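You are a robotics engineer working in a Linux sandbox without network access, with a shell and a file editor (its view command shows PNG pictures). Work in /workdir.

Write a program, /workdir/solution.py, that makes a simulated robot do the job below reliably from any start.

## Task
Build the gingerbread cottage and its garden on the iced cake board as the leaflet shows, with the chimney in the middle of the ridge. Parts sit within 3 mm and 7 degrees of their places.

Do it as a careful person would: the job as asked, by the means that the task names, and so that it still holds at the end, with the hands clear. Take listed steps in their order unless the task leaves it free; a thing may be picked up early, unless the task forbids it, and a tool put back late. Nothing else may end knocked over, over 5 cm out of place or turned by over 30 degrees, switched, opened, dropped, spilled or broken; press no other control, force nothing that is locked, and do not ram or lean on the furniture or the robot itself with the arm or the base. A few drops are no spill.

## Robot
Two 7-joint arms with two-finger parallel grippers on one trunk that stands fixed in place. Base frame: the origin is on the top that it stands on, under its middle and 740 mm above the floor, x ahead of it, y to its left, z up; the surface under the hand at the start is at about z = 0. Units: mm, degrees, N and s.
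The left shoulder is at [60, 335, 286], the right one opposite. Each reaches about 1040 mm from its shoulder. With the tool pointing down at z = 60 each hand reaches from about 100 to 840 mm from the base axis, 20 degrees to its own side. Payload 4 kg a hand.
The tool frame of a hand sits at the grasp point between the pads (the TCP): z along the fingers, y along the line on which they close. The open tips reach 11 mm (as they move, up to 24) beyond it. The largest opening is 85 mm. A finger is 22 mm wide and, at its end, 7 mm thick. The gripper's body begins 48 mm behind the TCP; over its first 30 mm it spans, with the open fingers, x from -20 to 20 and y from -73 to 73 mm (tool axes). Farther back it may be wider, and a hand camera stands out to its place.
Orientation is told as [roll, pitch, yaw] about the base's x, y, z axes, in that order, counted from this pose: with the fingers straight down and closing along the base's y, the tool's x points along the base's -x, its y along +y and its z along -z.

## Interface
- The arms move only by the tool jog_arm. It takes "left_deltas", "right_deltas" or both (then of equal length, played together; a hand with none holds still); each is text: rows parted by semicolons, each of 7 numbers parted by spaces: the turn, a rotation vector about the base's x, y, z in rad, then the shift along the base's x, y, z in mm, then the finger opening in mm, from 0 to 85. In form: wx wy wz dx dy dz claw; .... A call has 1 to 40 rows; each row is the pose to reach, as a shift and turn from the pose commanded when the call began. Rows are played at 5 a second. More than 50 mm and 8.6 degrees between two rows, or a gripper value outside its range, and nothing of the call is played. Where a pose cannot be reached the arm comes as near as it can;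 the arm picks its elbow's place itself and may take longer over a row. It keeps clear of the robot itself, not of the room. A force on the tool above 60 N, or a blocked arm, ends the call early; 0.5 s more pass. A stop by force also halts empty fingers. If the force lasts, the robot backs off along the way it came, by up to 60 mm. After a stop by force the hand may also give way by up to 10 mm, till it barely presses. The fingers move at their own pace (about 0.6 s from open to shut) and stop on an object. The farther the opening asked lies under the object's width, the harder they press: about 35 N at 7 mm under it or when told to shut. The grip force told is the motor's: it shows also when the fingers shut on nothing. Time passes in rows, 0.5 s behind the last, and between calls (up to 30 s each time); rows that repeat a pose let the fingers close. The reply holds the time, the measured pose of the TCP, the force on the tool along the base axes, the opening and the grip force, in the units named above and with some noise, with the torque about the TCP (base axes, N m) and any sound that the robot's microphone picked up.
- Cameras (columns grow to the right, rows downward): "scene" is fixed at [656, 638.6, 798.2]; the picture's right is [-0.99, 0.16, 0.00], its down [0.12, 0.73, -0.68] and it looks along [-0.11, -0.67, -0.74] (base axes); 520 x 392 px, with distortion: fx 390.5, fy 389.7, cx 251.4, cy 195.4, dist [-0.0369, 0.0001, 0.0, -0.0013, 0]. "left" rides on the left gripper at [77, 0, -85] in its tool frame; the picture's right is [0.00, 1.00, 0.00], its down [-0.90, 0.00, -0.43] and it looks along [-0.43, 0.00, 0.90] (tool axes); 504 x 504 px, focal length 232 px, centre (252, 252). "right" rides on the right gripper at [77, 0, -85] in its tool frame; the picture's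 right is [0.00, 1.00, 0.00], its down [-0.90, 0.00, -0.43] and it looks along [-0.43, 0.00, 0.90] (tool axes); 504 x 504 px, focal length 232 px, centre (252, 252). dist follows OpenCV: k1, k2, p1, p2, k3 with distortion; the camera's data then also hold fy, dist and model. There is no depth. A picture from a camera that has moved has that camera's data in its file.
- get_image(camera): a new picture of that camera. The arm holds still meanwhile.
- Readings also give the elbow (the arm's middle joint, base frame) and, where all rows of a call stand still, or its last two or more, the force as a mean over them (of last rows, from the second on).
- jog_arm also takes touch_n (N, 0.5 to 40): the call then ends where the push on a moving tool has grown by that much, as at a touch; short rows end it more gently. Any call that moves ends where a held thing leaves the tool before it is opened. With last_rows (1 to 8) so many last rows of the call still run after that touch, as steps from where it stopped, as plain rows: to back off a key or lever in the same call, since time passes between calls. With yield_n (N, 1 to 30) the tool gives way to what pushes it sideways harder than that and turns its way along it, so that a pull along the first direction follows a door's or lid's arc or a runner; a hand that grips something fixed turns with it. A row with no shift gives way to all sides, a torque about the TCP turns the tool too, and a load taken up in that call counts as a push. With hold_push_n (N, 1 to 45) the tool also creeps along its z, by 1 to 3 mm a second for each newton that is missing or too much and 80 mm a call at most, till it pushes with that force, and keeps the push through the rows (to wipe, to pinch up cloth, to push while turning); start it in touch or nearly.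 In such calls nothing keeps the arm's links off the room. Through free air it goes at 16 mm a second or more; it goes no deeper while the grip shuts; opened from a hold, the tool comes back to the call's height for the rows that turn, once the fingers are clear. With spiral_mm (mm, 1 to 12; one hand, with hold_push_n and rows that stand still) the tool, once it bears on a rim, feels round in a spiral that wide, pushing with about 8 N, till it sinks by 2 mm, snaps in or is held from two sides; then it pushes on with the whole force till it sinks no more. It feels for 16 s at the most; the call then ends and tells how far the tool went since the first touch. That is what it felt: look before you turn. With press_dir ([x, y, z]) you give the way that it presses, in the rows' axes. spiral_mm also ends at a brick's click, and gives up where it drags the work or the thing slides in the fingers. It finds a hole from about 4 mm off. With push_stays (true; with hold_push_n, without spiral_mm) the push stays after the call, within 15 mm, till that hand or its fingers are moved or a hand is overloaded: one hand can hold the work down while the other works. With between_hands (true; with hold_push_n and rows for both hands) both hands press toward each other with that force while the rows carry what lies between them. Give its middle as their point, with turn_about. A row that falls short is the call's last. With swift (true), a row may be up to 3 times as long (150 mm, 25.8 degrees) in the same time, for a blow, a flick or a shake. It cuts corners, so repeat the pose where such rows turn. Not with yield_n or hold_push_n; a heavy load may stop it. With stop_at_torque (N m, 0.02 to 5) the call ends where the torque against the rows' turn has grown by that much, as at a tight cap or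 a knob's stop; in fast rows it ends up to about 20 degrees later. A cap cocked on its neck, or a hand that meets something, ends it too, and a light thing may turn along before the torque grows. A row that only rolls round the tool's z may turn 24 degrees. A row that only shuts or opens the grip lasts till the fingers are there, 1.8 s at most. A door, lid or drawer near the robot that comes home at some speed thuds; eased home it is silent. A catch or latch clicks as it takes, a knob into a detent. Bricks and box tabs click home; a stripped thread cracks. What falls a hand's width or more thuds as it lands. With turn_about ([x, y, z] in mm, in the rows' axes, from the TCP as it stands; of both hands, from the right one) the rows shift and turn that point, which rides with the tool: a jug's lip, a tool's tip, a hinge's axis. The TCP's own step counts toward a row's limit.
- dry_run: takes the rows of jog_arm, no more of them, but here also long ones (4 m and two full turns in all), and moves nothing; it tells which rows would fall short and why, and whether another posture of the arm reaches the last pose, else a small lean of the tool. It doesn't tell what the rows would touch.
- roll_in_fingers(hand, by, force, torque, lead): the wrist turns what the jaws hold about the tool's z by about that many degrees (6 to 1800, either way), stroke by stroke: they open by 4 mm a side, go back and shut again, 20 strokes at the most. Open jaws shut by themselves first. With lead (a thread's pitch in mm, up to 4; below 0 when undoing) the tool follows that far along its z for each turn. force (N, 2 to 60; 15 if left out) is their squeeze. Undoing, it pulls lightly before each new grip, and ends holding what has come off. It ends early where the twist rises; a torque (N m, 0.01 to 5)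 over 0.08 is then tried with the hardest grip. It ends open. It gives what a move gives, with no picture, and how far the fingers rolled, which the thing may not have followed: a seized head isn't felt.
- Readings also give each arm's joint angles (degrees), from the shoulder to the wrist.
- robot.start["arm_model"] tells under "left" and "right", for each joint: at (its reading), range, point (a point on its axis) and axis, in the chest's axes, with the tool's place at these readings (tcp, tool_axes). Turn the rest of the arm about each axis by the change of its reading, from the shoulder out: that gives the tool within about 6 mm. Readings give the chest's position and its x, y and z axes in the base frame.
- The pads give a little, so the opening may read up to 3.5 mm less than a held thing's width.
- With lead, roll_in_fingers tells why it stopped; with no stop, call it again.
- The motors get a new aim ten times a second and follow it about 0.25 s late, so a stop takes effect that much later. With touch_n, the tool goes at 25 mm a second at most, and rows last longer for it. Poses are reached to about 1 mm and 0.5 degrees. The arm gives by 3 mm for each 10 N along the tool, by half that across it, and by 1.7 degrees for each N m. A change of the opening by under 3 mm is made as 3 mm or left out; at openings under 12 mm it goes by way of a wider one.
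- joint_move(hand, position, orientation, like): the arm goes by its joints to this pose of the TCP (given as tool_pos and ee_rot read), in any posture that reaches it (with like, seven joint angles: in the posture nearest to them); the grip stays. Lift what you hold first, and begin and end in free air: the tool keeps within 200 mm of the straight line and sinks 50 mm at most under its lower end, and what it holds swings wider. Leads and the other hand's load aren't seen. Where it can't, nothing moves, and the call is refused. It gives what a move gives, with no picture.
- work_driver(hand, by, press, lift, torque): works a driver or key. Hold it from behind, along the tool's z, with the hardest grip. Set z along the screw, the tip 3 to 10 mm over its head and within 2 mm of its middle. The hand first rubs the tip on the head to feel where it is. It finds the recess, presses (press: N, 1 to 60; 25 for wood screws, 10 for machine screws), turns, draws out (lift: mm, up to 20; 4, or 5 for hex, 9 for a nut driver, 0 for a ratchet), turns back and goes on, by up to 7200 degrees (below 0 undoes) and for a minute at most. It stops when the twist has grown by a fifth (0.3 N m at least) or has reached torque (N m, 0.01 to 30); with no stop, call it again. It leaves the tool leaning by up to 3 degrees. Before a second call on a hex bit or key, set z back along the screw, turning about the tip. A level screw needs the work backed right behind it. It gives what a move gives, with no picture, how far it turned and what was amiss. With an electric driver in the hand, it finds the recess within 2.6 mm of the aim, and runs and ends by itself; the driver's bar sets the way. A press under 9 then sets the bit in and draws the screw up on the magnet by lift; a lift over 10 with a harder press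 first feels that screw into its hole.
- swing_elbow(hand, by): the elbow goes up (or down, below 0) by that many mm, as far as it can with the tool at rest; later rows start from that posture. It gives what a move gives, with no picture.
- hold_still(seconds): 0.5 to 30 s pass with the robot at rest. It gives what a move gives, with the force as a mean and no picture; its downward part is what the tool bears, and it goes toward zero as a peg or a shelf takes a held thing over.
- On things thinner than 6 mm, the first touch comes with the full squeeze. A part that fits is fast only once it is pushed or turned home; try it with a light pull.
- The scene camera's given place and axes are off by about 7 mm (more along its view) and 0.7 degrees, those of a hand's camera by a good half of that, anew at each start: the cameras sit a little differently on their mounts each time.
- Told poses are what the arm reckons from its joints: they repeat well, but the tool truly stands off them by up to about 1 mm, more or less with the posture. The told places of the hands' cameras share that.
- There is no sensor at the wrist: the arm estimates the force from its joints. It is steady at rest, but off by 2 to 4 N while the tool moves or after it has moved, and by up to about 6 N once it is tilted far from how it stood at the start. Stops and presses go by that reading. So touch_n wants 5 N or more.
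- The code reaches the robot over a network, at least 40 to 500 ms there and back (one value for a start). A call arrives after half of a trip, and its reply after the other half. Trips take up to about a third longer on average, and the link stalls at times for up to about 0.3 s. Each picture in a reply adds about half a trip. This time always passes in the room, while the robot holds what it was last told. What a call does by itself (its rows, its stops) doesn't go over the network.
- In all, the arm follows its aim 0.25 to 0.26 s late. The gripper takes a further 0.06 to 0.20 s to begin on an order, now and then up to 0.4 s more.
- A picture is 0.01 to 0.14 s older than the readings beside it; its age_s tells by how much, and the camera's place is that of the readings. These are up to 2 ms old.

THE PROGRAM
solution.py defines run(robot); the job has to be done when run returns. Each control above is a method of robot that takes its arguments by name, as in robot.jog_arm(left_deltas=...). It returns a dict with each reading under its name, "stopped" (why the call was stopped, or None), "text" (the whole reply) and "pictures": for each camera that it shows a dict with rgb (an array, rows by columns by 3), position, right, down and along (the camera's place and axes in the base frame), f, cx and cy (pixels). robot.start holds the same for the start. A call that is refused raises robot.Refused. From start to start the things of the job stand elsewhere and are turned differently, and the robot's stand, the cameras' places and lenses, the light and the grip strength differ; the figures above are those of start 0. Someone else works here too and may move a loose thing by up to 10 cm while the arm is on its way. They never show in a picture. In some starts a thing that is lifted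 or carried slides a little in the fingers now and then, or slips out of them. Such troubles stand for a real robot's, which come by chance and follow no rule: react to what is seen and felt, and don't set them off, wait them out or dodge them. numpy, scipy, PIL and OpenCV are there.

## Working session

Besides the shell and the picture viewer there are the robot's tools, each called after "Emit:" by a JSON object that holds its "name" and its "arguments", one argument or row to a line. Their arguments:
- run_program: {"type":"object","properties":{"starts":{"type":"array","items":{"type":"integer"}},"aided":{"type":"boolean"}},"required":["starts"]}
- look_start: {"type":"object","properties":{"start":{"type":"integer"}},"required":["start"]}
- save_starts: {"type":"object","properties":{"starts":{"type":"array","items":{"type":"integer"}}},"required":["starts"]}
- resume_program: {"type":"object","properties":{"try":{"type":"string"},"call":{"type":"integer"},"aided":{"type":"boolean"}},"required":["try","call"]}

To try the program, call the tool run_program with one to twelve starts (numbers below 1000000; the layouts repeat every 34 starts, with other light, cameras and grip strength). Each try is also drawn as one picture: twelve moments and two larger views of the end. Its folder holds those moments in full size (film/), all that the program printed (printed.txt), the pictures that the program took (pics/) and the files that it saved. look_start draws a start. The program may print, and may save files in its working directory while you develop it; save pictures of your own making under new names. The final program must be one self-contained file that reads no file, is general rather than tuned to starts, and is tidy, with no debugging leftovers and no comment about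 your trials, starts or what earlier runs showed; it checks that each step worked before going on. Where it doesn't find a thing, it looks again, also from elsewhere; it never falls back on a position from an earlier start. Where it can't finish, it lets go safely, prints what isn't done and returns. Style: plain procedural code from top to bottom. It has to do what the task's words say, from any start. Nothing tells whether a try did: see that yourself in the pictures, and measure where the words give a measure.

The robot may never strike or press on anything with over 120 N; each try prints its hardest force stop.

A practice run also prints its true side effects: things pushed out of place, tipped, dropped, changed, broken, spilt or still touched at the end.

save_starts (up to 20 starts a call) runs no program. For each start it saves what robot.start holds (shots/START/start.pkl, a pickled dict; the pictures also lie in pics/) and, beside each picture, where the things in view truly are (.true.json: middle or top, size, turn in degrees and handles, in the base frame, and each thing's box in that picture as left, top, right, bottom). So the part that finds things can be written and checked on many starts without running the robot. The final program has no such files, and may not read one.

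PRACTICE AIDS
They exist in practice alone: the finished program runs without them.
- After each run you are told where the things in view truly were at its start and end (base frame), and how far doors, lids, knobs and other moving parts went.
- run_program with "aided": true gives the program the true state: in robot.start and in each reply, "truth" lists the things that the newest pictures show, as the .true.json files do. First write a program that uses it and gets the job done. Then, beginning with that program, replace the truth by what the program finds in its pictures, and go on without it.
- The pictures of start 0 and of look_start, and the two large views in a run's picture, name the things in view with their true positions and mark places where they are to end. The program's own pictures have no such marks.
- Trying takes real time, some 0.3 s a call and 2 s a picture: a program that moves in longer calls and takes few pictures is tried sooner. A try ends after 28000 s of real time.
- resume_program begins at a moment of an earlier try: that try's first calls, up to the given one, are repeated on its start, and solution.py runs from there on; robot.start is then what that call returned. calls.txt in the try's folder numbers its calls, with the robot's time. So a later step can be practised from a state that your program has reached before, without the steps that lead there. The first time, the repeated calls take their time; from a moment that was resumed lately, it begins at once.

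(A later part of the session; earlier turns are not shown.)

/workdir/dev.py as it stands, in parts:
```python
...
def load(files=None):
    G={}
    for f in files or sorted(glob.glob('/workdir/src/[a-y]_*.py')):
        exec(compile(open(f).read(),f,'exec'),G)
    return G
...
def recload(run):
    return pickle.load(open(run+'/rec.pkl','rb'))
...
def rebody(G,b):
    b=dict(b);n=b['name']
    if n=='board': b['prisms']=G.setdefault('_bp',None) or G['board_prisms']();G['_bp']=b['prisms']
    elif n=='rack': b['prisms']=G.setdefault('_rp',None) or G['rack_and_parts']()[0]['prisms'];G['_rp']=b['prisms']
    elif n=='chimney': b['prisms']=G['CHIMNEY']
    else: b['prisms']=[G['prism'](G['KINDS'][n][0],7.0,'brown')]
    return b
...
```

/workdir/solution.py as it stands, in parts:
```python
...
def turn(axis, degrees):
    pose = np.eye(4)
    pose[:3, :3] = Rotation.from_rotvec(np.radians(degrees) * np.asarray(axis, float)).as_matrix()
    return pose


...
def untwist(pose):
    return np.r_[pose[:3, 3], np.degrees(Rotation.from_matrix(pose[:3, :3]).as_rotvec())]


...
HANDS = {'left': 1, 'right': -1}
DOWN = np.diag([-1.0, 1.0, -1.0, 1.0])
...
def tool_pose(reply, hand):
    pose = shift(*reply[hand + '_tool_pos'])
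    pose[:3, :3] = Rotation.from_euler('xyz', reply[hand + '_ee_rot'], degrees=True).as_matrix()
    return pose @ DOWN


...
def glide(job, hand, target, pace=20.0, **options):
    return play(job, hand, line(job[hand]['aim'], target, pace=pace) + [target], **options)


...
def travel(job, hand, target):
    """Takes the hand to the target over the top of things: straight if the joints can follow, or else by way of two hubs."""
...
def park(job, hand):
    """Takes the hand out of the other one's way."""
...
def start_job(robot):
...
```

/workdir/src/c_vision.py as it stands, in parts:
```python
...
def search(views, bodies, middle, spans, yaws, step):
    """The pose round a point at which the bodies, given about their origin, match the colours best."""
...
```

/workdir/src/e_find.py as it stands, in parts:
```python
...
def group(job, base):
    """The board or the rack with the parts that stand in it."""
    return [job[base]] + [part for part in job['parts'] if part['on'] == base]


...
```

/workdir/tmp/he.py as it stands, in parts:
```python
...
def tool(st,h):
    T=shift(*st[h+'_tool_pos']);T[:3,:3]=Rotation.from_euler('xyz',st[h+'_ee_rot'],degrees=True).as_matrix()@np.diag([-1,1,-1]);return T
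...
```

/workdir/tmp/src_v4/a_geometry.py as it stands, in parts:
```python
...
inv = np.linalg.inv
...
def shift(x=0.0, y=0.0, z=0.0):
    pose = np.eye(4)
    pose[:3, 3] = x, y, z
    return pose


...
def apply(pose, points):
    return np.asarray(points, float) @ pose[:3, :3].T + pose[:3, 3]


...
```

```bash
cd /workdir && awk '$1>=20 && $1<=130' runs/020_start81/log.txt | grep -E "PLAN|stands|gable" | sed 's/  */ /g' | cut -c1-200; awk '$1>=130 && $1<=280' runs/020_start81/log.txt | grep -E "fit.*gable" | sed 's/  */ /g' | cut -c1-200
```

```text
31 PLAN wall ('left', 'board', 'tilt 0 w 7.0 cost 2') t 92.0 real 78
49 stands True [-0.35 0.5 -0.59 -0.06 0.37 -0.48] true-est [ 1.2 -0. 1. ] yaw 1 tilt 0
49 PLAN wall ('right', 'board', 'tilt 0 w 7.0 cost 5') t 127.2 real 125
67 stands True [ 0.56 -0.52 -0.3 0.1 -0.08 0.18] true-est [-0.6 -1.4 0.7] yaw 0 tilt 0
67 PLAN door gable ('right', 'board', 'tilt 0 w 7.0 cost 4') t 170.8 real 169
70 fit 29 v 20 door gable m 0.91 [-0.09 0.26 -0.11 0.11 0.05 0.1 ] true-est [ 1. -0.4 1. ] yaw 0 tilt 0
79 fit 32 v 22 door gable m 0.96 [ 0.08 0.12 0.07 -0.3 -0.01 -0.02] true-est [0.5 0. 0.3] yaw 0 tilt 0
82 fit 34 v 23 door gable m 0.99 [-0.01 0.11 0.06 0.09 -0.03 -0.06] true-est [ 0.7 -0.5 -0.2] yaw 0 tilt 1
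84 fit 36 v 24 door gable m 0.99 [ 0.01 0.04 0.07 -0.14 -0.04 0.03] true-est [ 0.5 0.4 -0.1] yaw 0 tilt 0
86 fit 38 v 25 door gable m 0.99 [-0.03 0.06 0.05 0.13 -0.04 0.02] true-est [0.2 0.2 0.5] yaw 0 tilt 0
90 fit 40 v 26 door gable m 0.72 [ 0.26 -0.18 -0.16 -0.07 -0.08 0.11] true-est [ 0.2 -0.3 1.1] yaw 0 tilt 0
90 stands True [ 0.18 -0.11 -0.16 -0.07 -0.08 0.11] true-est [ 0.2 -0.3 1.1] yaw 0 tilt 0
90 PLAN window gable ('left', 'board', 'tilt 0 w 7.0 cost 8') t 220.8 real 228
94 fit 42 v 27 window gable m 0.72 [-0.13 0.75 -0.04 0.56 -0.01 0.08] true-est [0.3 1.4 0.6] yaw 0 tilt 0
101 fit 45 v 29 window gable m 0.94 [ 0.2 0.05 0.05 0.3 -0.08 -0.03] true-est [-0. 1.1 0.3] yaw 0 tilt 0
104 fit 47 v 30 window gable m 0.95 [ 0.03 0.07 0.02 0.13 -0.04 0.03] true-est [-0.2 1.8 -0.2] yaw 0 tilt 0
106 fit 50 v 31 window gable m 0.97 [-0.05 0.05 -0.01 -0.01 -0.04 -0.01] true-est [-0.7 1.2 0.7] yaw -0 tilt 0
108 fit 53 v 32 window gable m 1.00 [ 0.13 -0.07 0. -0.27 -0.1 -0.01] true-est [-0.7 1.6 0.1] yaw 0 tilt 0
112 fit 55 v 33 window gable m 0.78 [ 0.61 0.52 -0.89 0.68 -0.22 0.27] true-est [-0.5 0.9 0.8] yaw -0 tilt 0
112 stands True [ 0.4 -0.16 -0.89 0.68 -0.22 0.27] true-est [-0.5 0.9 0.8] yaw -0 tilt 0
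112 PLAN roof slab ('left', 'board', 'tilt 0 w 7.0 cost 3') t 273.5 real 293
125 fit 61 v 36 door gable m 0.72 [-0.63 0.29 -0.02 0.12 -0.06 0.08] true-est [-0.5 0.4 0.6] yaw -0 tilt 0
125 fit 62 v 36 window gable m 0.76 [-0.15 0.11 -0.02 0.19 -0.01 -0.29] true-est [-0.3 0.7 1.1] yaw 0 tilt 0
128 fit 65 v 37 door gable m 0.76 [-0.1 0.33 -0.02 -0.29 0.03 -0.33] true-est [-0.4 1. 0.5] yaw 0 tilt 0
128 fit 66 v 37 window gable m 0.06 [ 0.09 0.38 0.04 -0.29 -0.01 0.35] true-est [-4.5 0.5 4.9] yaw -0 tilt 4
145 fit 76 v 42 door gable m 0.75 [ 0.06 -0.02 -0.02 0.17 0.03 -0.43] true-est [-0.6 1.3 0.7] yaw -0 tilt 0
145 fit 77 v 42 window gable m 0.47 [-0.95 -0.31 -0.06 0.21 -0.07 -0.1 ] true-est [-1.5 1.4 1.1] yaw 0 tilt 0
148 fit 80 v 43 door gable m 0.47 [-0.01 0.76 0.02 0.83 -0.04 1.41] true-est [-5.6 1.1 5.3] yaw -2 tilt 5
148 fit 81 v 43 window gable m 0.05 [-0.09 0.04 0. -0.07 -0.01 0.07] true-est [-3.4 2.3 3.7] yaw 0 tilt 3
171 fit 93 v 49 door gable m 0.68 [-1.1 -0.29 -0.06 -0.49 -0.04 -0.82] true-est [-0.2 0.8 0.5] yaw 0 tilt 0
171 fit 94 v 49 window gable m 0.75 [-0.38 0.39 -0.01 -0.01 -0.01 -0.18] true-est [-0.9 0.8 1.2] yaw 0 tilt 0
174 fit 97 v 50 door gable m 0.74 [-0.77 -0.44 -0.04 0.59 -0.1 -0.03] true-est [-0.6 1. 1.7] yaw 0 tilt 2
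174 fit 98 v 50 window gable m 0.55 [-0.62 0.36 0.01 -0.07 -0.03 0.41] true-est [-0.5 0.8 1.9] yaw 0 tilt 1
195 fit 108 v 55 door gable m 0.76 [ 0.23 0.4 -0.01 -0.86 0.06 -0.08] true-est [0. 0.8 0.5] yaw 0 tilt 0
195 fit 109 v 55 window gable m 0.64 [-0.11 0. -0.02 0.12 0.03 -0.34] true-est [-0.6 0.6 0.9] yaw 0 tilt 0
198 fit 112 v 56 door gable m 0.72 [ 0.13 0.1 -0.01 -0.05 0.05 -0.09] true-est [0.1 0.6 0.8] yaw -1 tilt 0
198 fit 113 v 56 window gable m 0.42 [-0.27 0.34 0.02 -0.16 -0.04 0.41] true-est [-0.9 0.1 2.2] yaw -0 tilt 1
200 fit 116 v 57 door gable m 0.74 [ 0.16 -0.31 -0.02 -0.17 0.01 -0.72] true-est [-0.3 0.8 1.7] yaw 0 tilt 1
200 fit 117 v 57 window gable m 0.01 [ 0.04 0.01 0. 0.02 0.01 -0.03] true-est [-4.5 1.6 5.2] yaw 0 tilt 4
223 fit 129 v 63 door gable m 0.74 [ 0.47 -0.04 -0.01 -0.38 0.03 -0.23] true-est [0.1 0.8 0.3] yaw 0 tilt 1
223 fit 130 v 63 window gable m 0.73 [-0.08 0.25 -0. 0.01 0.01 -0.18] true-est [-0.7 0.3 0.5] yaw 1 tilt 0
226 fit 133 v 64 door gable m 0.63 [-0.64 0.06 -0.02 0.77 -0.09 0.7 ] true-est [-1.8 1.1 3.7] yaw -0 tilt 3
226 fit 134 v 64 window gable m 0.34 [-0.21 0.61 0.04 -0.33 -0.05 0.55] true-est [-0.9 -0.5 3. ] yaw -0 tilt 2
249 fit 146 v 70 door gable m 0.72 [ 0.12 -0.24 -0.01 -0.11 0.03 -0.4 ] true-est [-0.5 1.3 0.4] yaw 0 tilt 0
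249 fit 147 v 70 window gable m 0.69 [-0.09 0.09 -0. -0.03 0. -0.18] true-est [-0.7 0.2 0.8] yaw -0 tilt 0
252 fit 150 v 71 door gable m 0.77 [-0.4 -0.2 -0.04 0.55 -0.03 0.28] true-est [-0.9 0.7 1.6] yaw -0 tilt 1
252 fit 151 v 71 window gable m 0.64 [-0.11 0.13 0. -0.05 -0.02 0.1 ] true-est [-0.3 -0. 1.7] yaw -0 tilt 1
269 fit 161 v 76 door gable m 0.75 [ 0.11 0.42 -0.01 -0.6 0.05 0.05] true-est [-0.1 1. 0.5] yaw -0 tilt 0
269 fit 162 v 76 window gable m 0.72 [-0.01 0.08 -0.01 0.15 0.01 -0.22] true-est [-0.4 0.1 0.8] yaw -0 tilt 0
272 fit 165 v 77 door gable m 0.75 [ 0.05 0. -0.01 -0.09 0.01 -0.05] true-est [-0. 1.2 0.5] yaw -0 tilt 0
272 fit 166 v 77 window gable m 0.53 [-0.03 0.08 0.01 0.01 0.02 0.07] true-est [-0.3 0.1 0.7] yaw -0 tilt 0
274 fit 169 v 78 door gable m 0.72 [ 0.17 0.02 -0.02 0.05 0.01 -0.03] true-est [0.1 0.8 0.7] yaw -0 tilt 0
274 fit 170 v 78 window gable m 0.55 [ 0.08 0.06 0. 0. 0.03 -0. ] true-est [-0.1 -0.3 1. ] yaw -0 tilt 0
```

```bash
cd /workdir && cat > tmp/t_bias2.py <<'E'
import sys,re,glob,pickle,numpy as np
sys.path.insert(0,'/workdir')
from dev import *
G=load();inv=np.linalg.inv;norm=np.linalg.norm
np.set_printoptions(precision=2,suppress=True,linewidth=200)
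rows=[];names=[]
for run in sorted(glob.glob('runs/01[6-9]_start*')+glob.glob('runs/02*_start*')):
    R=recload(run);L=open(run+'/log.txt').read().split('\n');byc={V['call']:i for i,V in enumerate(R['views'])}
    kind=None;first=False
    for l in L:
        m=re.search(r"PLAN (.*) \('(\w+)'",l)
        if m: kind,hand=m.groups();first=kind=='roof slab';h0=None;tilt=float(re.search(r'tilt (\d+)',l).group(1))
        if first and 'watch' in l and h0 is None: aside=float(re.search(r'aside (\S+)',l).group(1))
        if first and 'HOVER True' in l: h0=int(l.split()[0])
        if first and 'LOWER' in l:
            first=False
            V=R['views'][byc[h0]];N=R['views'][byc[h0]+1];tool=V['tools'][hand]
            B={};T0={}
            for b in N['bodies']:
                if b.get('on')==hand:
                    p=rebody(G,dict(b,pose=tool@b['held']));ax=p['pose'][:3,0];name='slab'
                    k=byc[h0]
                    while any(x.get('on')==hand for x in R['views'][k-1]['bodies']): k-=1
                    b0=[x for x in R['views'][k]['bodies'] if x.get('on')==hand][0]
                    slid=G['middle_of'](p)[:3,3]-G['middle_of'](dict(p,pose=tool@b0['held']))[:3,3]
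                    foot=p['pose'][:3,3]-(tool@b0['held'])[:3,3]
                elif 'gable' in b['name']: p=rebody(G,b);name=b['name']
                elif b['name']=='board': B['board']=np.array([t for t in V['truth'] if 'board' in t['name']][0]['centre'])-b['pose'][:3,3];continue
                else: continue
                c=G['middle_of'](p)[:3,3];T=[t for t in V['truth'] if name in t['name']]
                if T: B[name]=min((np.array(t['centre'])-c for t in T),key=norm);T0[name]=c+B[name]
            if len(B)==4:
                s=np.sign(ax@tool[:3,0]);u=ax*s
                near,far=sorted(('door gable','window gable'),key=lambda n:-T0[n]@u)
                rows.append([B['slab']@u,B[near]@u,B[far]@u,B['board']@u,aside*s,'True' in l,hand=='left',slid@u,foot@u,(T0[near]-T0[far])@u-88,b.get('misses',0) if 0 else b0['misses'],tilt]);names.append(run[5:])
A=np.array(rows,float);pickle.dump((A,names),open('tmp/bias.pkl','wb'))
E
python3 tmp/t_bias2.py; python3 - <<'E'
import pickle,numpy as np
np.set_printoptions(precision=2,suppress=True,linewidth=200)
A,n=pickle.load(open('/workdir/tmp/bias.pkl','rb'))
print('cols slab near far board aside ok left slid foot spacing misses tilt')
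F=A[A[:,10]==0]
print(len(F),F.mean(0),F.std(0),sep='\n')
for nm,S in (('first',F),('all',A)):
  err=S[:,0]-S[:,1:3].mean(1)
  for k in (0,0.25,.5,.75,1): print(nm,k,(err+k*S[:,7]).mean().round(2),(err+k*S[:,7]).std().round(2))
err=A[:,0]-A[:,1:3].mean(1)
for a,e,x in zip(A,err,n):
    if not a[5] or a[10]: print(x,a,round(e,2))
E
```

```text
cols slab near far board aside ok left slid foot spacing misses tilt
90
[ 0.14  0.03  0.2  -0.15 -0.16  0.87  0.58 -0.07 -0.05 -0.06  0.    1.2 ]
[0.77 0.77 0.68 0.77 0.46 0.34 0.49 0.22 0.24 0.69 0.   4.02]
first 0 0.03 0.48
first 0.25 0.01 0.47
first 0.5 -0.01 0.46
first 0.75 -0.03 0.46
first 1 -0.04 0.47
all 0 0.0 0.51
all 0.25 -0.01 0.49
all 0.5 -0.01 0.48
all 0.75 -0.02 0.47
all 1 -0.03 0.48
016_start16 [-1.21 -0.89 -0.35 -1.14 -0.    0.    1.   -0.57 -0.62 -0.52  0.   12.  ] -0.59
017_start1 [-0.57 -0.82  0.15 -0.63 -0.9   0.    1.   -0.08 -0.05 -0.95  0.   12.  ] -0.24
017_start1 [-0.17 -0.01 -0.01 -0.76 -3.2   0.    1.    0.05 -0.17  0.05  1.   12.  ] -0.16
017_start24 [-0.39 -0.81 -1.13 -1.37 -1.2   0.    0.   -0.21 -0.17 -0.02  0.    0.  ] 0.58
018_start33 [-0.79 -0.47 -0.91 -0.75 -0.2   0.    1.    0.03  0.02  0.    0.    0.  ] -0.1
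018_start33 [-0.32 -0.53 -0.52 -0.86 -0.4   1.    1.    0.09  0.15  1.01  2.    0.  ] 0.2
019_start34 [ 0.62  0.82  0.4   0.05  1.    0.    1.   -0.33 -0.28  1.14  0.    0.  ] 0.0
019_start34 [ 1.28  0.41  0.79  0.18  0.2   1.    1.   -0.12 -0.09  0.14  3.    0.  ] 0.68
019_start41 [ 0.35  0.27 -0.42 -0.35 -0.    0.    0.   -0.26 -0.26  0.01  0.    0.  ] 0.42
019_start41 [ 0.16  0.12 -0.39 -0.51  1.4   1.    0.   -0.01  0.03  1.    1.    0.  ] 0.3
019_start49 [-0.13 -0.51 -0.03 -1.14  0.2   0.    1.    0.29  0.2  -0.87  0.    0.  ] 0.14
019_start63 [-0.53 -0.31 -0.3  -0.4   0.1   0.    1.    0.1   0.07 -0.14  0.    0.  ] -0.22
020_start76 [ 0.12  0.43 -0.04 -0.32 -0.    0.    1.    0.11  0.21  0.45  0.    0.  ] -0.08
020_start76 [ 0.24  0.4  -0.12 -0.39 -1.1   1.    1.    0.08  0.14  0.46  1.    0.  ] 0.1
020_start81 [-2.   -0.37 -0.64 -0.38  0.1   0.    1.    0.81  1.05  0.01  0.    0.  ] -1.5
020_start81 [-0.71 -1.3  -1.4  -0.58  0.7   0.    1.    0.39  0.49 -0.92  1.    0.  ] 0.64
020_start81 [-1.58 -0.83 -0.81 -0.53 -1.4   0.    1.    0.95  1.21 -0.95  2.    0.  ] -0.76
020_start81 [-2.33 -0.84 -0.56 -0.44 -0.7   0.    1.    0.72  0.94 -0.95  3.    0.  ] -1.63
020_start81 [-1.45 -0.76 -0.29 -0.34  0.5   0.    1.    0.2   0.25 -0.92  4.    0.  ] -0.92
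020_start81 [-0.91 -1.29 -0.2  -0.45 -3.2   0.    1.    0.35  0.43 -0.95  5.    0.  ] -0.17
020_start81 [-1.77 -1.05 -0.05 -0.48 -1.3   1.    1.    0.84  1.09 -0.95  6.    0.  ] -1.22
020_start83 [-0.25 -0.46  0.69  0.23  0.    0.    1.   -0.04  0.09 -1.02  0.    0.  ] -0.36
020_start83 [ 0.78  0.12 -0.1   0.47 -1.2   0.    1.    0.05  0.15 -0.04  1.    0.  ] 0.78
020_start83 [ 0.19 -0.3   0.26 -0.28 -0.6   0.    1.   -0.01  0.11 -1.03  2.    0.  ] 0.21
020_start83 [ 0.24  0.32  0.94  0.52  0.2   1.    1.   -0.05  0.11 -0.87  3.    0.  ] -0.39
020_start84 [ 0.33  1.19  0.4   0.65 -0.8   0.    1.   -0.13 -0.08 -0.53  0.   12.  ] -0.47
020_start84 [ 0.77  1.22  0.6   0.5  -2.    0.    1.   -0.42 -0.41 -0.35  1.   12.  ] -0.14
020_start84 [ 0.83  1.11  0.35  0.55 -0.8   0.    1.    0.5   0.73 -0.36  3.   12.  ] 0.09
020_start84 [ 0.69  1.63  0.6   0.72 -2.7   0.    1.   -0.06 -0.02  0.28  4.   12.  ] -0.43
020_start84 [ 0.7   0.62  0.21  0.28  1.5   0.    1.   -0.44 -0.48 -0.53  5.   12.  ] 0.28
020_start84 [ 0.74  0.93 -0.23  0.35 -0.5   1.    1.    0.1   0.21  0.45  6.   12.  ] 0.4
```

```bash
cd /workdir && cat > tmp/t_bias3.py <<'E'
import sys,re,glob,pickle,numpy as np
sys.path.insert(0,'/workdir')
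from dev import *
G=load();inv=np.linalg.inv;norm=np.linalg.norm;apply=G['apply']
np.set_printoptions(precision=1,suppress=True,linewidth=200)
rows=[]
for run in sorted(glob.glob('runs/01[6-9]_start*')+glob.glob('runs/02*_start*')):
    R=recload(run);L=open(run+'/log.txt').read().split('\n');byc={V['call']:i for i,V in enumerate(R['views'])}
    C={c:r for c,n,r in R['calls'] if 't' in r}
    kind=None;first=False
    for l in L:
        m=re.search(r"PLAN (.*) \('(\w+)'",l)
        if m: kind,hand=m.groups();first=kind=='roof slab';h0=None;tilt=float(re.search(r'tilt (\d+)',l).group(1))
        if first and 'HOVER True' in l: h0=int(l.split()[0])
        if first and 'LOWER' in l:
            first=False
            V=R['views'][byc[h0]];N=R['views'][byc[h0]+1]
            b=[b for b in N['bodies'] if b.get('on')==hand][0];P=N['tools'][hand]@b['held'];s=np.sign(P[:3,0]@N['tools'][hand][:3,0])
            second=sum(x['name']=='roof slab' and x['on']=='board' for x in N['bodies'])
            out=[]
            for g in N['bodies']:
                if 'gable' in g['name']:
                    peg=min(apply(inv(P)@g['pose'],[(-61,0,58),(61,0,58)]),key=norm)
                    t0=[t for t in V['truth'] if g['name'] in t['name']];t1=[t for t in N['truth'] if g['name'] in t['name']]
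                    yaw=(t0[0]['yaw']-G['heading'](g['pose'])+90)%180-90 if t0 else np.nan
                    out.append((-s*peg[0],s*(peg[0]-44*np.sign(peg[0])),yaw,t1[0]['tilt'] if t1 else np.nan,peg[1],peg[2]))
            out=np.array(sorted(out))
            F=np.subtract(C[N['call']-1][hand+'_force'],C[h0+1][hand+'_force'])
            rows.append((run[5:],'True' in l,b['misses'],second,out[:,1],out[:,2],out[:,3],out[:,4].mean(),out[:,5].mean(),F))
pickle.dump(rows,open('tmp/bias3.pkl','wb'))
for r in rows:
    if not r[1] or r[2] or r[6].max()>0: print(*r[:4],'peg',r[4],'yawerr',r[5],'rock',r[6],'y %.1f z %.1f'%r[7:9],'F',r[9])
ok=np.array([r[4] for r in rows if r[1] and not r[2]]);print('ok pegs',ok.mean(0),ok.std(0),np.sort(ok[:,0]-ok[:,1]))
print('ok y,z',np.percentile([r[7:9] for r in rows if r[1] and not r[2]],[0,10,50,90,100],axis=0))
E
python3 tmp/t_bias3.py
```

```text
016_start16 False 0 0 peg [1.1 0.4] yawerr [-0.1 -0.8] rock [0. 0.] y 4.2 z -0.9 F [1.  0.2 0.7]
017_start1 False 0 0 peg [0.6 0.4] yawerr [-0.2 -0.3] rock [0. 3.] y 2.3 z -1.4 F [0.9 0.1 2.3]
017_start1 False 1 0 peg [0.2 1. ] yawerr [ 0.3 -0. ] rock [0. 1.] y 3.0 z -3.0 F [0.6 0.6 3.7]
017_start24 False 0 1 peg [-0.2  0.6] yawerr [-0.7 -0.3] rock [2. 1.] y 2.4 z -2.9 F [-1.8 -2.8  5.7]
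018_start21 True 0 1 peg [ 0.4 -0.7] yawerr [ 0.3 -0.1] rock [0. 1.] y 1.6 z -1.4 F [ 0.8  1.6 -2.8]
018_start33 False 0 0 peg [-1.1 -0.8] yawerr [-0.7 -0.6] rock [3. 1.] y 2.8 z -1.8 F [-1.5  1.6  3.5]
018_start33 True 2 0 peg [1.5 0.4] yawerr [-0.3 -0.2] rock [0. 0.] y 1.6 z -1.4 F [-0.3 -0.4 -0.2]
019_start34 False 0 1 peg [-0.7 -0.8] yawerr [-0.4 -1. ] rock [0. 1.] y 2.0 z -2.4 F [ 0.8  1.5 -0.1]
019_start34 True 3 1 peg [ 0.9 -0.1] yawerr [-0.6 -0.1] rock [0. 0.] y 2.2 z -2.1 F [ 0.7 -0.5  0.6]
019_start41 False 0 1 peg [0.2 1. ] yawerr [0.2 0.1] rock [2. 1.] y 1.5 z -2.6 F [ 0.7 -0.6  4.6]
019_start41 True 1 1 peg [-0.4 -1.7] yawerr [0.4 2.2] rock [2. 1.] y 1.9 z -1.4 F [0.2 0.5 0.7]
019_start49 False 0 0 peg [-0.8 -0.5] yawerr [-0.5 -0.5] rock [2. 1.] y 3.3 z -1.8 F [-0.9  0.1  5.4]
019_start63 False 0 1 peg [1.3 1.7] yawerr [ 0.1 -0.6] rock [0. 0.] y 1.0 z -3.5 F [-0.9  0.8  3.8]
020_start75 True 0 1 peg [1.3 0.9] yawerr [0.2 0.5] rock [1. 0.] y 0.6 z -1.3 F [0.3 0.1 0.2]
020_start76 False 0 1 peg [-0.8  0. ] yawerr [0.2 0. ] rock [0. 0.] y 1.3 z -1.0 F [-0.6 -2.4  3.3]
020_start76 True 1 1 peg [-0.2  0.6] yawerr [ 0.3 -0. ] rock [0. 0.] y 1.7 z -1.5 F [2.  0.9 0.9]
020_start81 False 0 0 peg [-0.2 -0.1] yawerr [-0.1  0.1] rock [0. 4.] y 2.9 z -1.4 F [0.  2.5 2.7]
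020_start81 False 1 0 peg [-1.8 -0.3] yawerr [-0.3  0.3] rock [5. 3.] y 4.1 z -2.3 F [2.2 0.1 4.4]
020_start81 False 2 0 peg [0.  0.6] yawerr [0.1 0.4] rock [2. 1.] y 2.2 z -3.9 F [1.2 2.4 5.4]
020_start81 False 3 0 peg [-0.2  0.3] yawerr [0.3 0.4] rock [0. 1.] y 1.4 z -3.0 F [-0.3  2.1  2.8]
020_start81 False 4 0 peg [-3.7 -2.4] yawerr [0.4 0.6] rock [3. 2.] y 2.2 z -3.0 F [-0.5  1.6  4.2]
020_start81 False 5 0 peg [0.6 0.7] yawerr [ 0.  -0.2] rock [1. 1.] y 2.3 z -3.7 F [1.  1.8 4.6]
020_start81 True 6 0 peg [-0.5 -0.7] yawerr [-0.3 -0.1] rock [0. 0.] y 1.5 z -2.5 F [-0.5  0.2  0.7]
020_start83 False 0 1 peg [1.1 1.2] yawerr [-0.4 -0.2] rock [1. 1.] y 0.9 z -2.9 F [-1.2  0.9  3.5]
020_start83 False 1 1 peg [0.8 1.1] yawerr [-0.4 -0.3] rock [1. 1.] y 1.9 z -2.6 F [0.1 0.4 3.8]
020_start83 False 2 1 peg [0.7 1. ] yawerr [-0.2  1. ] rock [0. 1.] y 1.3 z -4.0 F [ 0.4 -2.3  4.6]
020_start83 True 3 1 peg [-0.8 -0.1] yawerr [-0.3 -0.8] rock [0. 0.] y 1.3 z -1.8 F [-0.6 -0.2  1.1]
020_start84 False 0 0 peg [0.6 1.4] yawerr [-0.2  0.3] rock [1. 1.] y 2.4 z -4.0 F [-0.5 -0.7  5.3]
020_start84 False 1 0 peg [0.3 1.7] yawerr [ 0.4 -0.2] rock [2. 2.] y 2.3 z -2.5 F [1.4 1.3 1.5]
020_start84 False 3 0 peg [-0.5  1. ] yawerr [ 0.4 -0.3] rock [0. 0.] y 1.5 z -3.6 F [1.  0.  3.2]
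020_start84 False 4 0 peg [1.1 2.2] yawerr [0.2 0.6] rock [1. 1.] y 2.1 z -4.2 F [-0.3 -0.5  3.2]
020_start84 False 5 0 peg [-1.9 -1.1] yawerr [-0.4  0.4] rock [0. 0.] y 1.3 z -3.9 F [ 3.9 -0.5  2.3]
020_start84 True 6 0 peg [0.2 0.7] yawerr [-0.2 -0.3] rock [0. 0.] y 1.4 z -2.4 F [1.4 0.6 0.4]
ok pegs [ 0.  -0.2] [0.6 0.5] [-1.4 -1.2 -1.1 -1.  -0.8 -0.8 -0.7 -0.6 -0.5 -0.4 -0.4 -0.4 -0.4 -0.4 -0.4 -0.4 -0.3 -0.3 -0.3 -0.3 -0.3 -0.2 -0.2 -0.2 -0.2 -0.1 -0.  -0.   0.   0.   0.   0.1  0.1  0.1  0.1  0.2  0.2  0.2  0.2
  0.3  0.3  0.3  0.4  0.4  0.4  0.4  0.4  0.4  0.4  0.4  0.4  0.4  0.5  0.5  0.6  0.7  0.7  0.7  0.7  0.8  0.8  0.8  0.9  0.9  1.   1.   1.   1.   1.1  1.1  1.2  1.2  1.3  1.3  1.4  1.4  1.5  1.7]
ok y,z [[-1.1 -2.3]
 [ 0.9 -1.8]
 [ 2.1 -1.2]
 [ 3.  -0.7]
 [ 3.6  0. ]]
```

```bash
cd /workdir && sed -n '120,130p' runs/020_start83/calls.txt | cut -c1-400; python3 - <<'E'
import pickle
R=pickle.load(open('/workdir/runs/020_start83/rec.pkl','rb'))
for c,n,r in R['calls']:
    if 132<=c<=142: print(c,n,{k:v for k,v in r.items() if 'right_tool' in k or 'right_ee' in k or 'right_force' in k or 'right_joint' in k or k=='t'})
E
awk '$1>=125 && $1<=150' runs/020_start83/log.txt | grep -E "PLAN|watch|LOWER|HOVER" | sed 's/  */ /g' | cut -c1-200
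```

```text
120 268.2 s jog_arm
121 269.7 s jog_arm
122 272.2 s jog_arm
123 273.8 s jog_arm
124 276.5 s jog_arm
125 276.7 s get_image
126 281.4 s jog_arm
127 281.6 s get_image
128 284.3 s jog_arm
129 287.0 s jog_arm
130 288.3 s jog_arm
132 jog_arm {'t': 290.5, 'right_tool_pos': [429.6, -500.2, 279.7], 'right_ee_rot': [0.0, 0.0, -90.2], 'right_force': [0.1, 0.7, 2.0], 'right_joint angles': [-67.0, 26.9, -62.9, 92.5, 24.5, 75.8, 90.3]}
133 jog_arm {'t': 294.9, 'right_tool_pos': [429.7, -500.2, 279.7], 'right_ee_rot': [0.0, 0.0, -90.2], 'right_force': [0.1, 0.7, 2.0], 'right_joint angles': [-67.0, 26.8, -62.9, 92.5, 24.5, 75.8, 90.3]}
134 joint_move {'t': 303.1, 'right_tool_pos': [429.7, -500.2, 279.7], 'right_ee_rot': [0.0, 0.0, -90.2], 'right_force': [0.1, 0.7, 2.0], 'right_joint angles': [-67.0, 26.8, -62.9, 92.5, 24.5, 75.8, 90.3]}
135 jog_arm {'t': 306.6, 'right_tool_pos': [429.7, -500.2, 279.7], 'right_ee_rot': [0.0, 0.0, -90.2], 'right_force': [0.2, 0.7, 2.0], 'right_joint angles': [-67.0, 26.9, -62.9, 92.5, 24.5, 75.8, 90.3]}
136 get_image {}
137 jog_arm {'t': 308.5, 'right_tool_pos': [429.6, -500.2, 279.7], 'right_ee_rot': [0.0, 0.0, -90.2], 'right_force': [0.2, 0.7, 2.0], 'right_joint angles': [-67.0, 26.8, -62.9, 92.5, 24.5, 75.8, 90.3]}
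138 jog_arm {'t': 310.5, 'right_tool_pos': [429.6, -500.2, 279.7], 'right_ee_rot': [0.0, 0.0, -90.2], 'right_force': [0.2, 0.7, 2.1], 'right_joint angles': [-67.0, 26.8, -62.9, 92.5, 24.5, 75.8, 90.3]}
139 get_image {}
140 jog_arm {'t': 312.8, 'right_tool_pos': [429.7, -500.2, 279.7], 'right_ee_rot': [0.0, 0.0, -90.2], 'right_force': [0.2, 0.7, 2.0], 'right_joint angles': [-67.0, 26.8, -62.9, 92.5, 24.5, 75.8, 90.3]}
141 jog_arm {'t': 317.6, 'right_tool_pos': [429.7, -500.1, 279.7], 'right_ee_rot': [0.0, 0.0, -90.2], 'right_force': [0.2, 0.7, 2.1], 'right_joint angles': [-67.0, 26.8, -62.9, 92.5, 24.5, 75.8, 90.3]}
142 joint_move {'t': 326.6, 'right_tool_pos': [429.7, -500.1, 279.7], 'right_ee_rot': [0.0, 0.0, -90.2], 'right_force': [0.2, 0.7, 2.0], 'right_joint angles': [-67.0, 26.8, -62.9, 92.5, 24.5, 75.8, 90.3]}
125 PLAN roof slab ('left', 'board', 'tilt 0 w 7.0 cost 17') t 276.5 real 319
136 watch True slid [-0.1 -0.05 -0.76 -0.17 0.17 -0.15] off [-1.22 -8.06 18.7 -0.03 0.36 -0.18] aside -0.0 true-est [ 0.2 -0.7 0.1] yaw 0 tilt 25 F 4.2
136 HOVER True
139 watch True slid [ 0.98 -0.57 -0.74 -0.57 -0.14 -0.14] off [ 1.36 -2.26 6.62 -0.13 -0.56 0.14] aside 0.5 true-est [-0.5 -1.1 0.2] yaw 0 tilt 25 F 4.4
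140 LOWER False
144 watch True slid [ 1.1 -1.95 -0.84 -1.43 -0.18 -0.06] off [ 0.91 -1.7 17.51 -0.91 -0.29 0.38] aside 0.0 true-est [-0.5 1.6 0.4] yaw -0 tilt 1 F 4.3
144 HOVER True
147 watch True slid [ 1.13 -0.4 -0.82 -0.42 -0.21 -0.07] off [-0.44 0.76 0.48 1.24 0.21 -0.12] aside 0.0 true-est [-0.2 0.9 0.6] yaw 1 tilt 1 F 3.7
147 LOWER True
149 PLAN roof slab ('left', 'board', 'tilt 0 w 7.0 cost 17') t 337.9 real 407
```

```bash
cd /workdir && cat > tmp/t_track.py <<'E'
import sys,re,glob,pickle,numpy as np
sys.path.insert(0,'/workdir')
from dev import *
G=load();inv=np.linalg.inv;norm=np.linalg.norm;apply=G['apply'];shift=G['shift']
np.set_printoptions(precision=1,suppress=True,linewidth=200)
rows=[]
for run in sorted(glob.glob('runs/01[8-9]_start*')+glob.glob('runs/02*_start*')):
    R=recload(run);L=open(run+'/log.txt').read().split('\n');byc={V['call']:i for i,V in enumerate(R['views'])}
    C={c:r for c,n,r in R['calls'] if 't' in r}
    kind=None;first=False
    for l in L:
        m=re.search(r"PLAN (.*) \('(\w+)'",l)
        if m: kind,hand=m.groups();first=kind=='roof slab';h0=None
        if first and 'watch' in l and h0 is None:
            off=np.array(re.search(r'off \[([^\]]*)\]',l).group(1).split(),float)
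        if first and 'HOVER True' in l: h0=int(l.split()[0])
        if first and 'LOWER' in l:
            first=False
            V=R['views'][byc[h0]];N=R['views'][byc[h0]+1]
            b=[b for b in N['bodies'] if b.get('on')==hand][0]
            P0=V['tools'][hand]@b['held'];seat=P0@inv(G['twist'](off))
            def err(P,h):
                d=P[:3,3]-(shift(z=h)@seat)[:3,3];x=seat[:3,0];return np.array([d@x,d@np.cross([0,0,1],x),d[2]])
            tp=lambda c:G['tool_pose'](C[c],hand)@b['held']
            E=[err(P0,22),err(tp(h0-1),22),err(tp(h0+1),22),err(tp(h0+2),6),err(N['tools'][hand]@b['held'],6)]
            rows.append((run[5:],'True' in l,b['misses'],np.array(E)))
for r in rows: print(*r[:3],*r[3])
A=np.array([r[3] for r in rows if r[1]]);np.set_printoptions(precision=2);print(np.sqrt((A**2).mean(0)))
E
python3 tmp/t_track.py
```

```text
018_start15 True 0 [ 0.2 -0.8  0.9] [-0.4 -0.1  0.9] [-0.1  1.6 -0.6] [-0.2  1.4 -0.4] [ 0.2  0.5 -0.5]
018_start15 True 0 [-1.6  0.1 -1.9] [-1.2 -0.8 -1.4] [ 0.5 -0.8  0.4] [ 0.5 -0.8  0.6] [0.2 0.3 0.1]
018_start21 True 0 [ 0.5  0.5 -0.5] [ 0.5  0.8 -0.7] [-0.9  0.2  0.2] [-0.6 -0.3  0.3] [-0.9 -0.7 -0. ]
018_start21 True 0 [-0.2  1.4 -0.3] [-1.1  1.6 -0.4] [-1.3  0.6  0. ] [-1.   0.7 -0.2] [-0.2  0.3  0.1]
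018_start23 True 0 [ 0.3 -0.9 -2.1] [ 0.3 -1.2 -1.9] [ 0.3 -0.  -0.2] [ 0.7 -0.3 -0.2] [ 0.6 -0.4 -0.3]
018_start23 True 0 [-0.2 -0.4  0.4] [-0.9 -0.2  0.3] [-0.9 -0.2  0.3] [-0.5  0.1 -0. ] [ 0.3 -0.1  0.1]
018_start24 True 0 [-0.3  1.  -0.2] [ 0.1  0.4 -0.7] [ 0.3 -0.4 -0.1] [-0.2 -0.8 -1. ] [-0.5 -0.1 -0.7]
018_start24 True 0 [ 0.5 -0.8 -2.1] [ 1.2 -0.4 -2.5] [ 0.2  0.4 -0.8] [ 0.3  0.4 -0.4] [-0.1  0.2 -0.3]
018_start25 True 0 [ 0.6  0.4 -0.4] [ 0.3 -0.3 -0.7] [-0.6  0.4 -0.1] [-0.9 -0.6 -0.5] [-0.9 -0.1 -0.3]
018_start25 True 0 [ 1.  -0.9 -1.4] [ 1.  -1.8 -1.9] [-0.7 -0.  -0.8] [-0.7  0.1 -0.8] [-0.8  0.5 -0.4]
018_start26 True 0 [ 1.1 -0.  -0.6] [ 1.6 -0.3 -0.2] [-0.2 -0.2  0.1] [-0.   0.1  0.5] [-0.4  0.3  0.1]
018_start26 True 0 [ 0.   0.1 -1.4] [-0.2  0.8 -0.8] [-0.4  1.   0.3] [-1.   0.8  0.3] [-0.7 -0.2 -0.3]
018_start27 True 0 [ 1.1 -0.3 -1. ] [ 1.4 -0.4 -1.4] [ 0.8 -0.6 -0.1] [ 0.6 -0.3 -0.6] [-0.1 -0.2 -0.1]
018_start27 True 0 [-0.4  0.4 -0.5] [-0.3  0.6 -0.6] [-0.5  0.3  0.3] [-0.6 -0.   0.5] [-0.7 -0.1  0.6]
018_start28 True 0 [-0.1 -1.1 -1.2] [ 0.1 -0.7 -1.3] [0.5 1.1 0.6] [0.3 1.2 0.7] [-0.2 -0.   0.8]
018_start28 True 0 [-0.4  1.5 -1. ] [-0.7  2.3 -1.3] [-1.5  1.6  0.1] [-1.1  1.2 -0.1] [-0.8  0.1  0.3]
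018_start32 True 0 [ 1.6  0.4 -0.1] [ 1.3 -0.7  0. ] [-0.6 -0.6 -0.1] [-0.7 -0.3  0.1] [-0.5  0.5  0.4]
018_start32 True 0 [-0.8  0.4 -0.3] [-0.1  0.2 -0.4] [ 1.  -1.2  0.4] [ 0.9 -0.9  0.5] [ 0.3 -0.7  0.3]
018_start33 False 0 [ 0.4 -0.1 -1. ] [-0.4  0.1 -1.1] [0.4 0.1 0.1] [0.1 0.  0.9] [1.  0.1 0.9]
018_start33 True 2 [-0.4 -0.5  0.1] [-1.1 -0.4  0. ] [-0.9  0.1 -0.2] [-0.6  0.2 -0.2] [ 0.1  0.1 -0.4]
018_start33 True 0 [-0.5  0.4 -1.4] [-0.1 -0.6 -1.4] [ 0.3 -1.1  0.6] [ 0.4 -1.   0.2] [-0.3 -0.3  0.3]
019_start34 True 0 [-0.5 -1.1 -1. ] [-0.2 -0.3 -0.8] [ 0.3  1.1 -0.1] [ 1.1  1.2 -0.3] [ 0.7  0.6 -0.6]
019_start34 False 0 [ 1.   0.7 -0.3] [0.7 0.1 0.4] [-0.1 -0.9  0. ] [ 0.4 -0.5  1.2] [0.8 0.2 0.8]
019_start34 True 3 [ 0.2 -0.9  0.2] [-0.  -1.3  0.7] [ 0.3 -0.7  0.6] [-0.5 -1.3  0.7] [-0.4 -0.7  0.5]
019_start35 True 0 [-1.2  0.1 -1.4] [-0.3  0.6 -1.2] [ 1.   0.4 -0. ] [1.  0.1 0.5] [ 0.1 -0.6  0.2]
019_start35 True 0 [-0.3 -0.5  0.2] [-1.3 -0.3  0.4] [-1.3 -0.3  0.4] [-1.   0.2 -0.2] [ 0.3 -0.4  0. ]
019_start39 True 0 [-0.9 -0.2  0.4] [ 0.2 -0.1  0.5] [ 1.3  0.6 -1.1] [ 1.3  1.  -0.7] [-0.1  0.7 -0.3]
019_start39 True 0 [-0.6  0.5 -1.2] [-1.1  2.  -1.3] [-0.7  1.4 -0.1] [-0.8  1.6  0.4] [-0.4  0.6  0.2]
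019_start41 True 0 [ 0.6 -0.1 -0.4] [ 0.2  0.4 -0.7] [-0.4  0.2  0.3] [-0.1  0.2  0.2] [ 0.4 -0.2  0.3]
019_start41 False 0 [-0.2 -0.2 -0.8] [-0.7 -1.3 -1. ] [-0.1 -0.5 -0.9] [-1.1 -0.6  1. ] [-0.6  0.4  1.1]
019_start41 True 1 [-0.2 -0.5  0.3] [-0.9 -1.3  0.6] [-0.8 -1.4  0.2] [-0.5 -1.5  0.5] [ 0.  -0.5  0.3]
019_start42 True 0 [-1.  -1.2 -0.3] [-1.3 -2.   0.1] [-0.2 -0.1  0.4] [ 0.1 -0.4  0.4] [0.8 0.1 0.1]
019_start42 True 0 [ 0.4  0.  -0.6] [ 0.7  0.4 -0.7] [ 0.8  0.3 -0.1] [ 0.2  0.4 -0.2] [-0.6  0.   0.1]
019_start47 True 0 [ 0.2  1.4 -1. ] [-0.3  1.  -1.1] [-0.6 -0.8  0.2] [-0.9 -0.7  0.3] [-0.9 -0.4 -0. ]
019_start47 True 0 [ 0.2 -0.7 -2.7] [ 0.7 -0.3 -2.6] [-0.4  0.7  0.3] [-0.1  0.8 -0.3] [-0.2  0.5 -0.7]
019_start49 False 0 [-0.  -0.1 -1.6] [ 1.1 -0.  -1.7] [ 0.8 -0.4  0.7] [ 0.4 -0.7  1.5] [-0.6 -0.6  1.4]
019_start49 True 0 [ 1.4  0.9 -1.2] [ 0.2  0.7 -1. ] [-1.4 -0.7  0.3] [-0.8 -0.9 -0.1] [ 0.  -0.4 -0.3]
019_start50 True 0 [-0.8  0.2 -1.5] [ 0.2 -0.4 -1.3] [ 0.9 -0.2  0.5] [ 0.4 -0.4  0.6] [-0.4  0.2  0.5]
019_start50 True 0 [ 0.8  1.2 -0.9] [ 0.9  1.9 -0.7] [-0.4  0.4  0.5] [-0.   0.3  0.4] [ 0.  -0.6  0.6]
019_start52 True 0 [-1.   0.5 -1.2] [-0.4  0.2 -1. ] [ 0.6 -0.9  0.7] [ 1.1 -1.   0.6] [ 0.3 -0.5  0.4]
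019_start52 True 0 [ 0.5  1.5 -0.9] [ 0.7  2.7 -1.4] [ 0.2 -0.1  0.2] [ 0.7 -0.4 -0.1] [ 0.3 -1.2  0.3]
019_start56 True 0 [-0.1  0.2 -1.4] [ 0.1  0.5 -0.9] [ 0.1 -0.1  0.7] [ 0.1 -0.2  0.1] [ 0.1 -0.4 -0.1]
019_start56 True 0 [-1.1  0.2 -1.1] [-2.3 -0.1 -1.2] [-1.  -0.1 -0.3] [-1.8 -0.2 -0.4] [-0.7 -0.3 -0.2]
019_start63 True 0 [-0.2 -0.3 -0.3] [ 0.6  0.8 -0.5] [ 0.5  0.4 -0.7] [ 0.1  0.6 -0.9] [ 0.1 -0.4 -0.6]
019_start63 False 0 [-0.7 -0.4 -0.5] [-0.4 -1.4 -0.5] [ 1.7 -1.2  0. ] [ 1.9 -0.7  1.9] [1.5 0.2 1.8]
019_start64 True 0 [-0.9  0.5 -0.7] [-1.8  0.2 -0.8] [-0.4  0.4 -0.4] [-0.5  0.3 -0.6] [ 0.2  0.5 -0.3]
019_start64 True 0 [ 0.2 -0.1 -1.9] [ 0.9 -1.  -2.3] [-0.5 -1.2 -0.7] [ 0.3 -0.5 -0.9] [-0.4  0.1 -0.7]
020_start68 True 0 [-1.5 -0.8 -0.3] [-2.3 -1.  -0.6] [-0.6 -0.1  0.1] [-0.2 -0.6 -0.1] [ 0.1 -0.6  0.2]
020_start68 True 0 [-0.5  0.1 -0.2] [-0.9  0.3  0.3] [-0.3  0.   0.5] [-0.1  0.5 -0.3] [ 0.2  0.7 -0.7]
020_start70 True 0 [ 0.9 -0.2 -0.8] [ 0.6 -1.3 -0.6] [-1.  -1.1 -0.5] [-0.2 -0.8 -0.5] [ 0.2  0.4 -0.9]
020_start70 True 0 [ 1.1 -1.3 -1.9] [ 2.3 -0.9 -1.9] [1.1 0.4 0.8] [ 1.4  0.8 -0.3] [ 0.3  0.4 -0.2]
020_start73 True 0 [ 0.4  0.1 -2.4] [ 0.6 -1.1 -2.3] [ 0.3 -1.3  0.7] [ 0.1 -0.8  0.4] [0.3 0.5 0.7]
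020_start73 True 0 [-0.2  1.1 -1.7] [ 0.8  0.8 -1.8] [ 1.  -0.2 -0.4] [ 0.8 -0.1 -0.7] [-0.2  0.6 -0.6]
020_start75 True 0 [ 0.3 -0.1  0.3] [ 0.8 -1.  -0. ] [ 0.8 -0.7 -0.1] [ 1.4 -1.2  0. ] [ 0.7 -0.2  0.1]
020_start75 True 0 [ 0.5 -0.  -0.4] [ 1.2  0.3 -0.6] [0.1 0.2 0.1] [ 0.1  0.4 -0.3] [-1.1  0.3 -0.3]
020_start76 True 0 [-0.3  0.7 -1. ] [-1.   1.2 -0.4] [-1.1  0.1  1.1] [-0.6  0.8  0.8] [-0.1 -0.1  0.6]
020_start76 False 0 [ 0.2 -0.6 -1.5] [ 0.8 -1.5 -1.3] [-0.2 -0.1  0.1] [-0.1 -0.4 -0. ] [-0.4  0.6 -0.5]
020_start76 True 1 [ 0.  -0.2 -1.9] [ 0.6 -1.  -1.5] [ 0.1 -0.4  0.4] [-0.2 -0.7  0.5] [-0.8  0.4  0.2]
020_start79 True 0 [ 0.3  0.7 -1.4] [-0.5 -0.2 -0.7] [-1.5 -1.2  0.5] [-1.1 -1.1  0.8] [-0.1 -0.1  0.3]
020_start79 True 0 [ 0.3 -1.7 -0.6] [ 0.7 -2.2 -0.4] [-0.5 -1.5 -0.1] [ 0.3 -0.8 -0.2] [ 0.1 -0.5 -0. ]
020_start81 False 0 [ 1.2  0.5 -1.5] [ 0.4  0.1 -1.3] [-0.3 -1.1  0.9] [-0.3 -0.5  1. ] [0.2 0.1 0.7]
020_start81 False 1 [-0.2  0.  -0.8] [-0.9 -0.5 -0.4] [-0.3 -1.4  0.7] [-0.6 -1.6  2.3] [ 0.1 -1.   2. ]
020_start81 False 2 [ 2.1 -0.3 -1.2] [ 1.3 -0.8 -0.8] [-0.7 -0.6  0.4] [-0.2 -0.1  2.8] [0.7 0.7 2.2]
020_start81 False 3 [ 1.9 -0.4 -1.5] [ 1.  -0.9 -0.9] [-0.6  0.1  0.9] [-0.5 -0.2  1.6] [0.  0.3 1. ]
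020_start81 False 4 [-0.   1.1 -1.7] [-0.7  0.5 -1.6] [ 0.4 -0.1  0.3] [ 0.4 -0.7  1.7] [ 1.1 -0.   1.4]
020_start81 False 5 [-0.1  0.9 -1.8] [-0.8  0.1 -1.7] [-0.3 -1.   0.2] [ 0.9 -0.8  2.9] [ 1.4 -0.   2. ]
020_start81 True 6 [ 1.2  0.2 -1.4] [ 0.4 -0.4 -0.9] [-0.2 -0.8  0.5] [-0.4 -0.8  0.5] [ 0.6 -0.3  0.6]
020_start81 True 0 [-1.6 -1.4 -1.4] [-1.4 -2.4 -1.6] [ 0.3 -1.4  0.1] [ 0.3 -0.9 -0.7] [-0.1  0.  -0.5]
020_start83 True 0 [-0.4 -0.  -1.8] [-0.5  0.7 -1.7] [0.5 0.2 0.5] [ 0.2 -0.2 -0.1] [ 0.3 -1.2 -0. ]
020_start83 False 0 [-1.3  0.7 -1.7] [-1.1 -0.8 -1.8] [ 0.8  0.1 -0.1] [1.  0.2 1.1] [1.1 1.2 0.9]
020_start83 False 1 [ 0.6  0.7 -0.6] [ 0.7 -0.1 -0.5] [ 0.1 -0.5  0.3] [ 0.  -0.7  1.3] [-0.1  0.   1.1]
020_start83 False 2 [ 0.3  0.5 -0.7] [ 0.5 -0.4 -0.5] [ 0.1 -0.2  1. ] [ 0.2 -0.3  2.5] [0.1 1.  2.1]
020_start83 True 3 [ 0.1  0.4 -0.9] [ 0.2 -0.6 -1.1] [-0.6 -1.   0.1] [-0.5 -1.  -0.1] [-0.5  0.1  0.1]
020_start84 False 0 [-1.6 -0.2 -1.7] [-2.1 -1.2 -1.9] [ 0.5 -0.5  0.3] [0.9 0.2 2.5] [1.  1.4 2.3]
020_start84 False 1 [ 0.   0.9 -1. ] [-0.5 -0.4 -1.2] [-0.1 -0.7 -0.8] [-0.  -1.2  1. ] [0.  0.  0.9]
020_start84 False 3 [-1.2 -0.4 -1.6] [-1.4 -1.5 -1.7] [-0.1 -1.1  0.2] [ 0.1 -0.4  1.3] [0.3 0.8 1.3]
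020_start84 False 4 [-0.3  0.4 -0.5] [-0.3 -0.5 -0.4] [-0.  -1.2  0.4] [-0.4 -0.3  2. ] [-0.4  0.7  2.1]
020_start84 False 5 [ 0.1  0.7 -2. ] [-0.  -0.3 -1.9] [-0.5 -0.8  0.1] [ 0.2 -0.5  1.5] [0.5 0.7 1.3]
020_start84 True 6 [-1.3 -0.5 -2.5] [-1.7 -1.3 -2.7] [ 0.3 -1.1 -0.3] [ 0.2 -1.5 -0.3] [ 0.5 -0.4  0.1]
020_start84 True 0 [-0.5 -1.1  0.6] [ 0.4 -1.2  0.9] [-0.5 -0.9  0.2] [ 0.4 -0.8  0.3] [-0.4 -0.4  0.2]
020_start93 True 0 [-0.5  0.4 -0.8] [-1.  -0.7 -0.8] [-0.1 -0.9 -0.3] [ 0.3 -1.5 -0.1] [ 0.9 -0.4 -0.5]
020_start93 True 0 [ 0.8 -0.4 -1.9] [ 1.3  0.5 -2.2] [ 0.2  0.5 -0.3] [ 0.8  0.5 -0.2] [ 0.1 -0.4  0.1]
[[0.75 0.75 1.22]
 [0.96 1.05 1.23]
 [0.71 0.78 0.44]
 [0.69 0.79 0.46]
 [0.48 0.45 0.39]]
```

```bash
cd /workdir && cp -r src tmp/src_v5 && cat src/[a-y]_*.py > solution.py && cat >> solution.py <<'E'


import pickle
def run(robot):
    job = start_job(robot)
    rng = np.random.default_rng(1)
    job['rack']['pose'] = shift(400, 0, 9); job['board']['pose'] = shift(450, 0, 23)
    for part in job['parts']: part['on'] = 'lost'
    for hand in HANDS: park(job, hand)
    out = []
    for hand in HANDS:
        for trial in range(14):
            side = HANDS[hand]
            target = shift(420 + rng.uniform(-40, 40), rng.uniform(-40, 40), 230) @ turn(Z, rng.uniform(-8, 8)) @ turn(X, -side * rng.choice([0, 33])) @ turn(Z, 180 * (trial // 7)) @ DOWN
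            travel(job, hand, shift(z=30) @ target); glide(job, hand, target)
            target = shift(*rng.normal(0, 0.8, 3)) @ target
            E = []
            def err(t):
                job[hand]['aim'] = tool_pose(job['reply'], hand)
                E.append(untwist(inv(t @ shift(z=65)) @ job[hand]['aim'] @ shift(z=65)))
            err(target)
            for k in range(4):
                glide(job, hand, target); err(target)
            job['reply'] = robot.hold_still(seconds=1); err(target)
            for k in range(3):
                target = shift(z=-4) @ target
                glide(job, hand, target, pace=5, touch_n=9); err(target)
            out.append(np.array(E))
    pickle.dump(out, open('track.pkl', 'wb'))
    for hand in HANDS: park(job, hand)
E
python3 -m py_compile solution.py; rm -rf __pycache__
```

```text
(no output)
```

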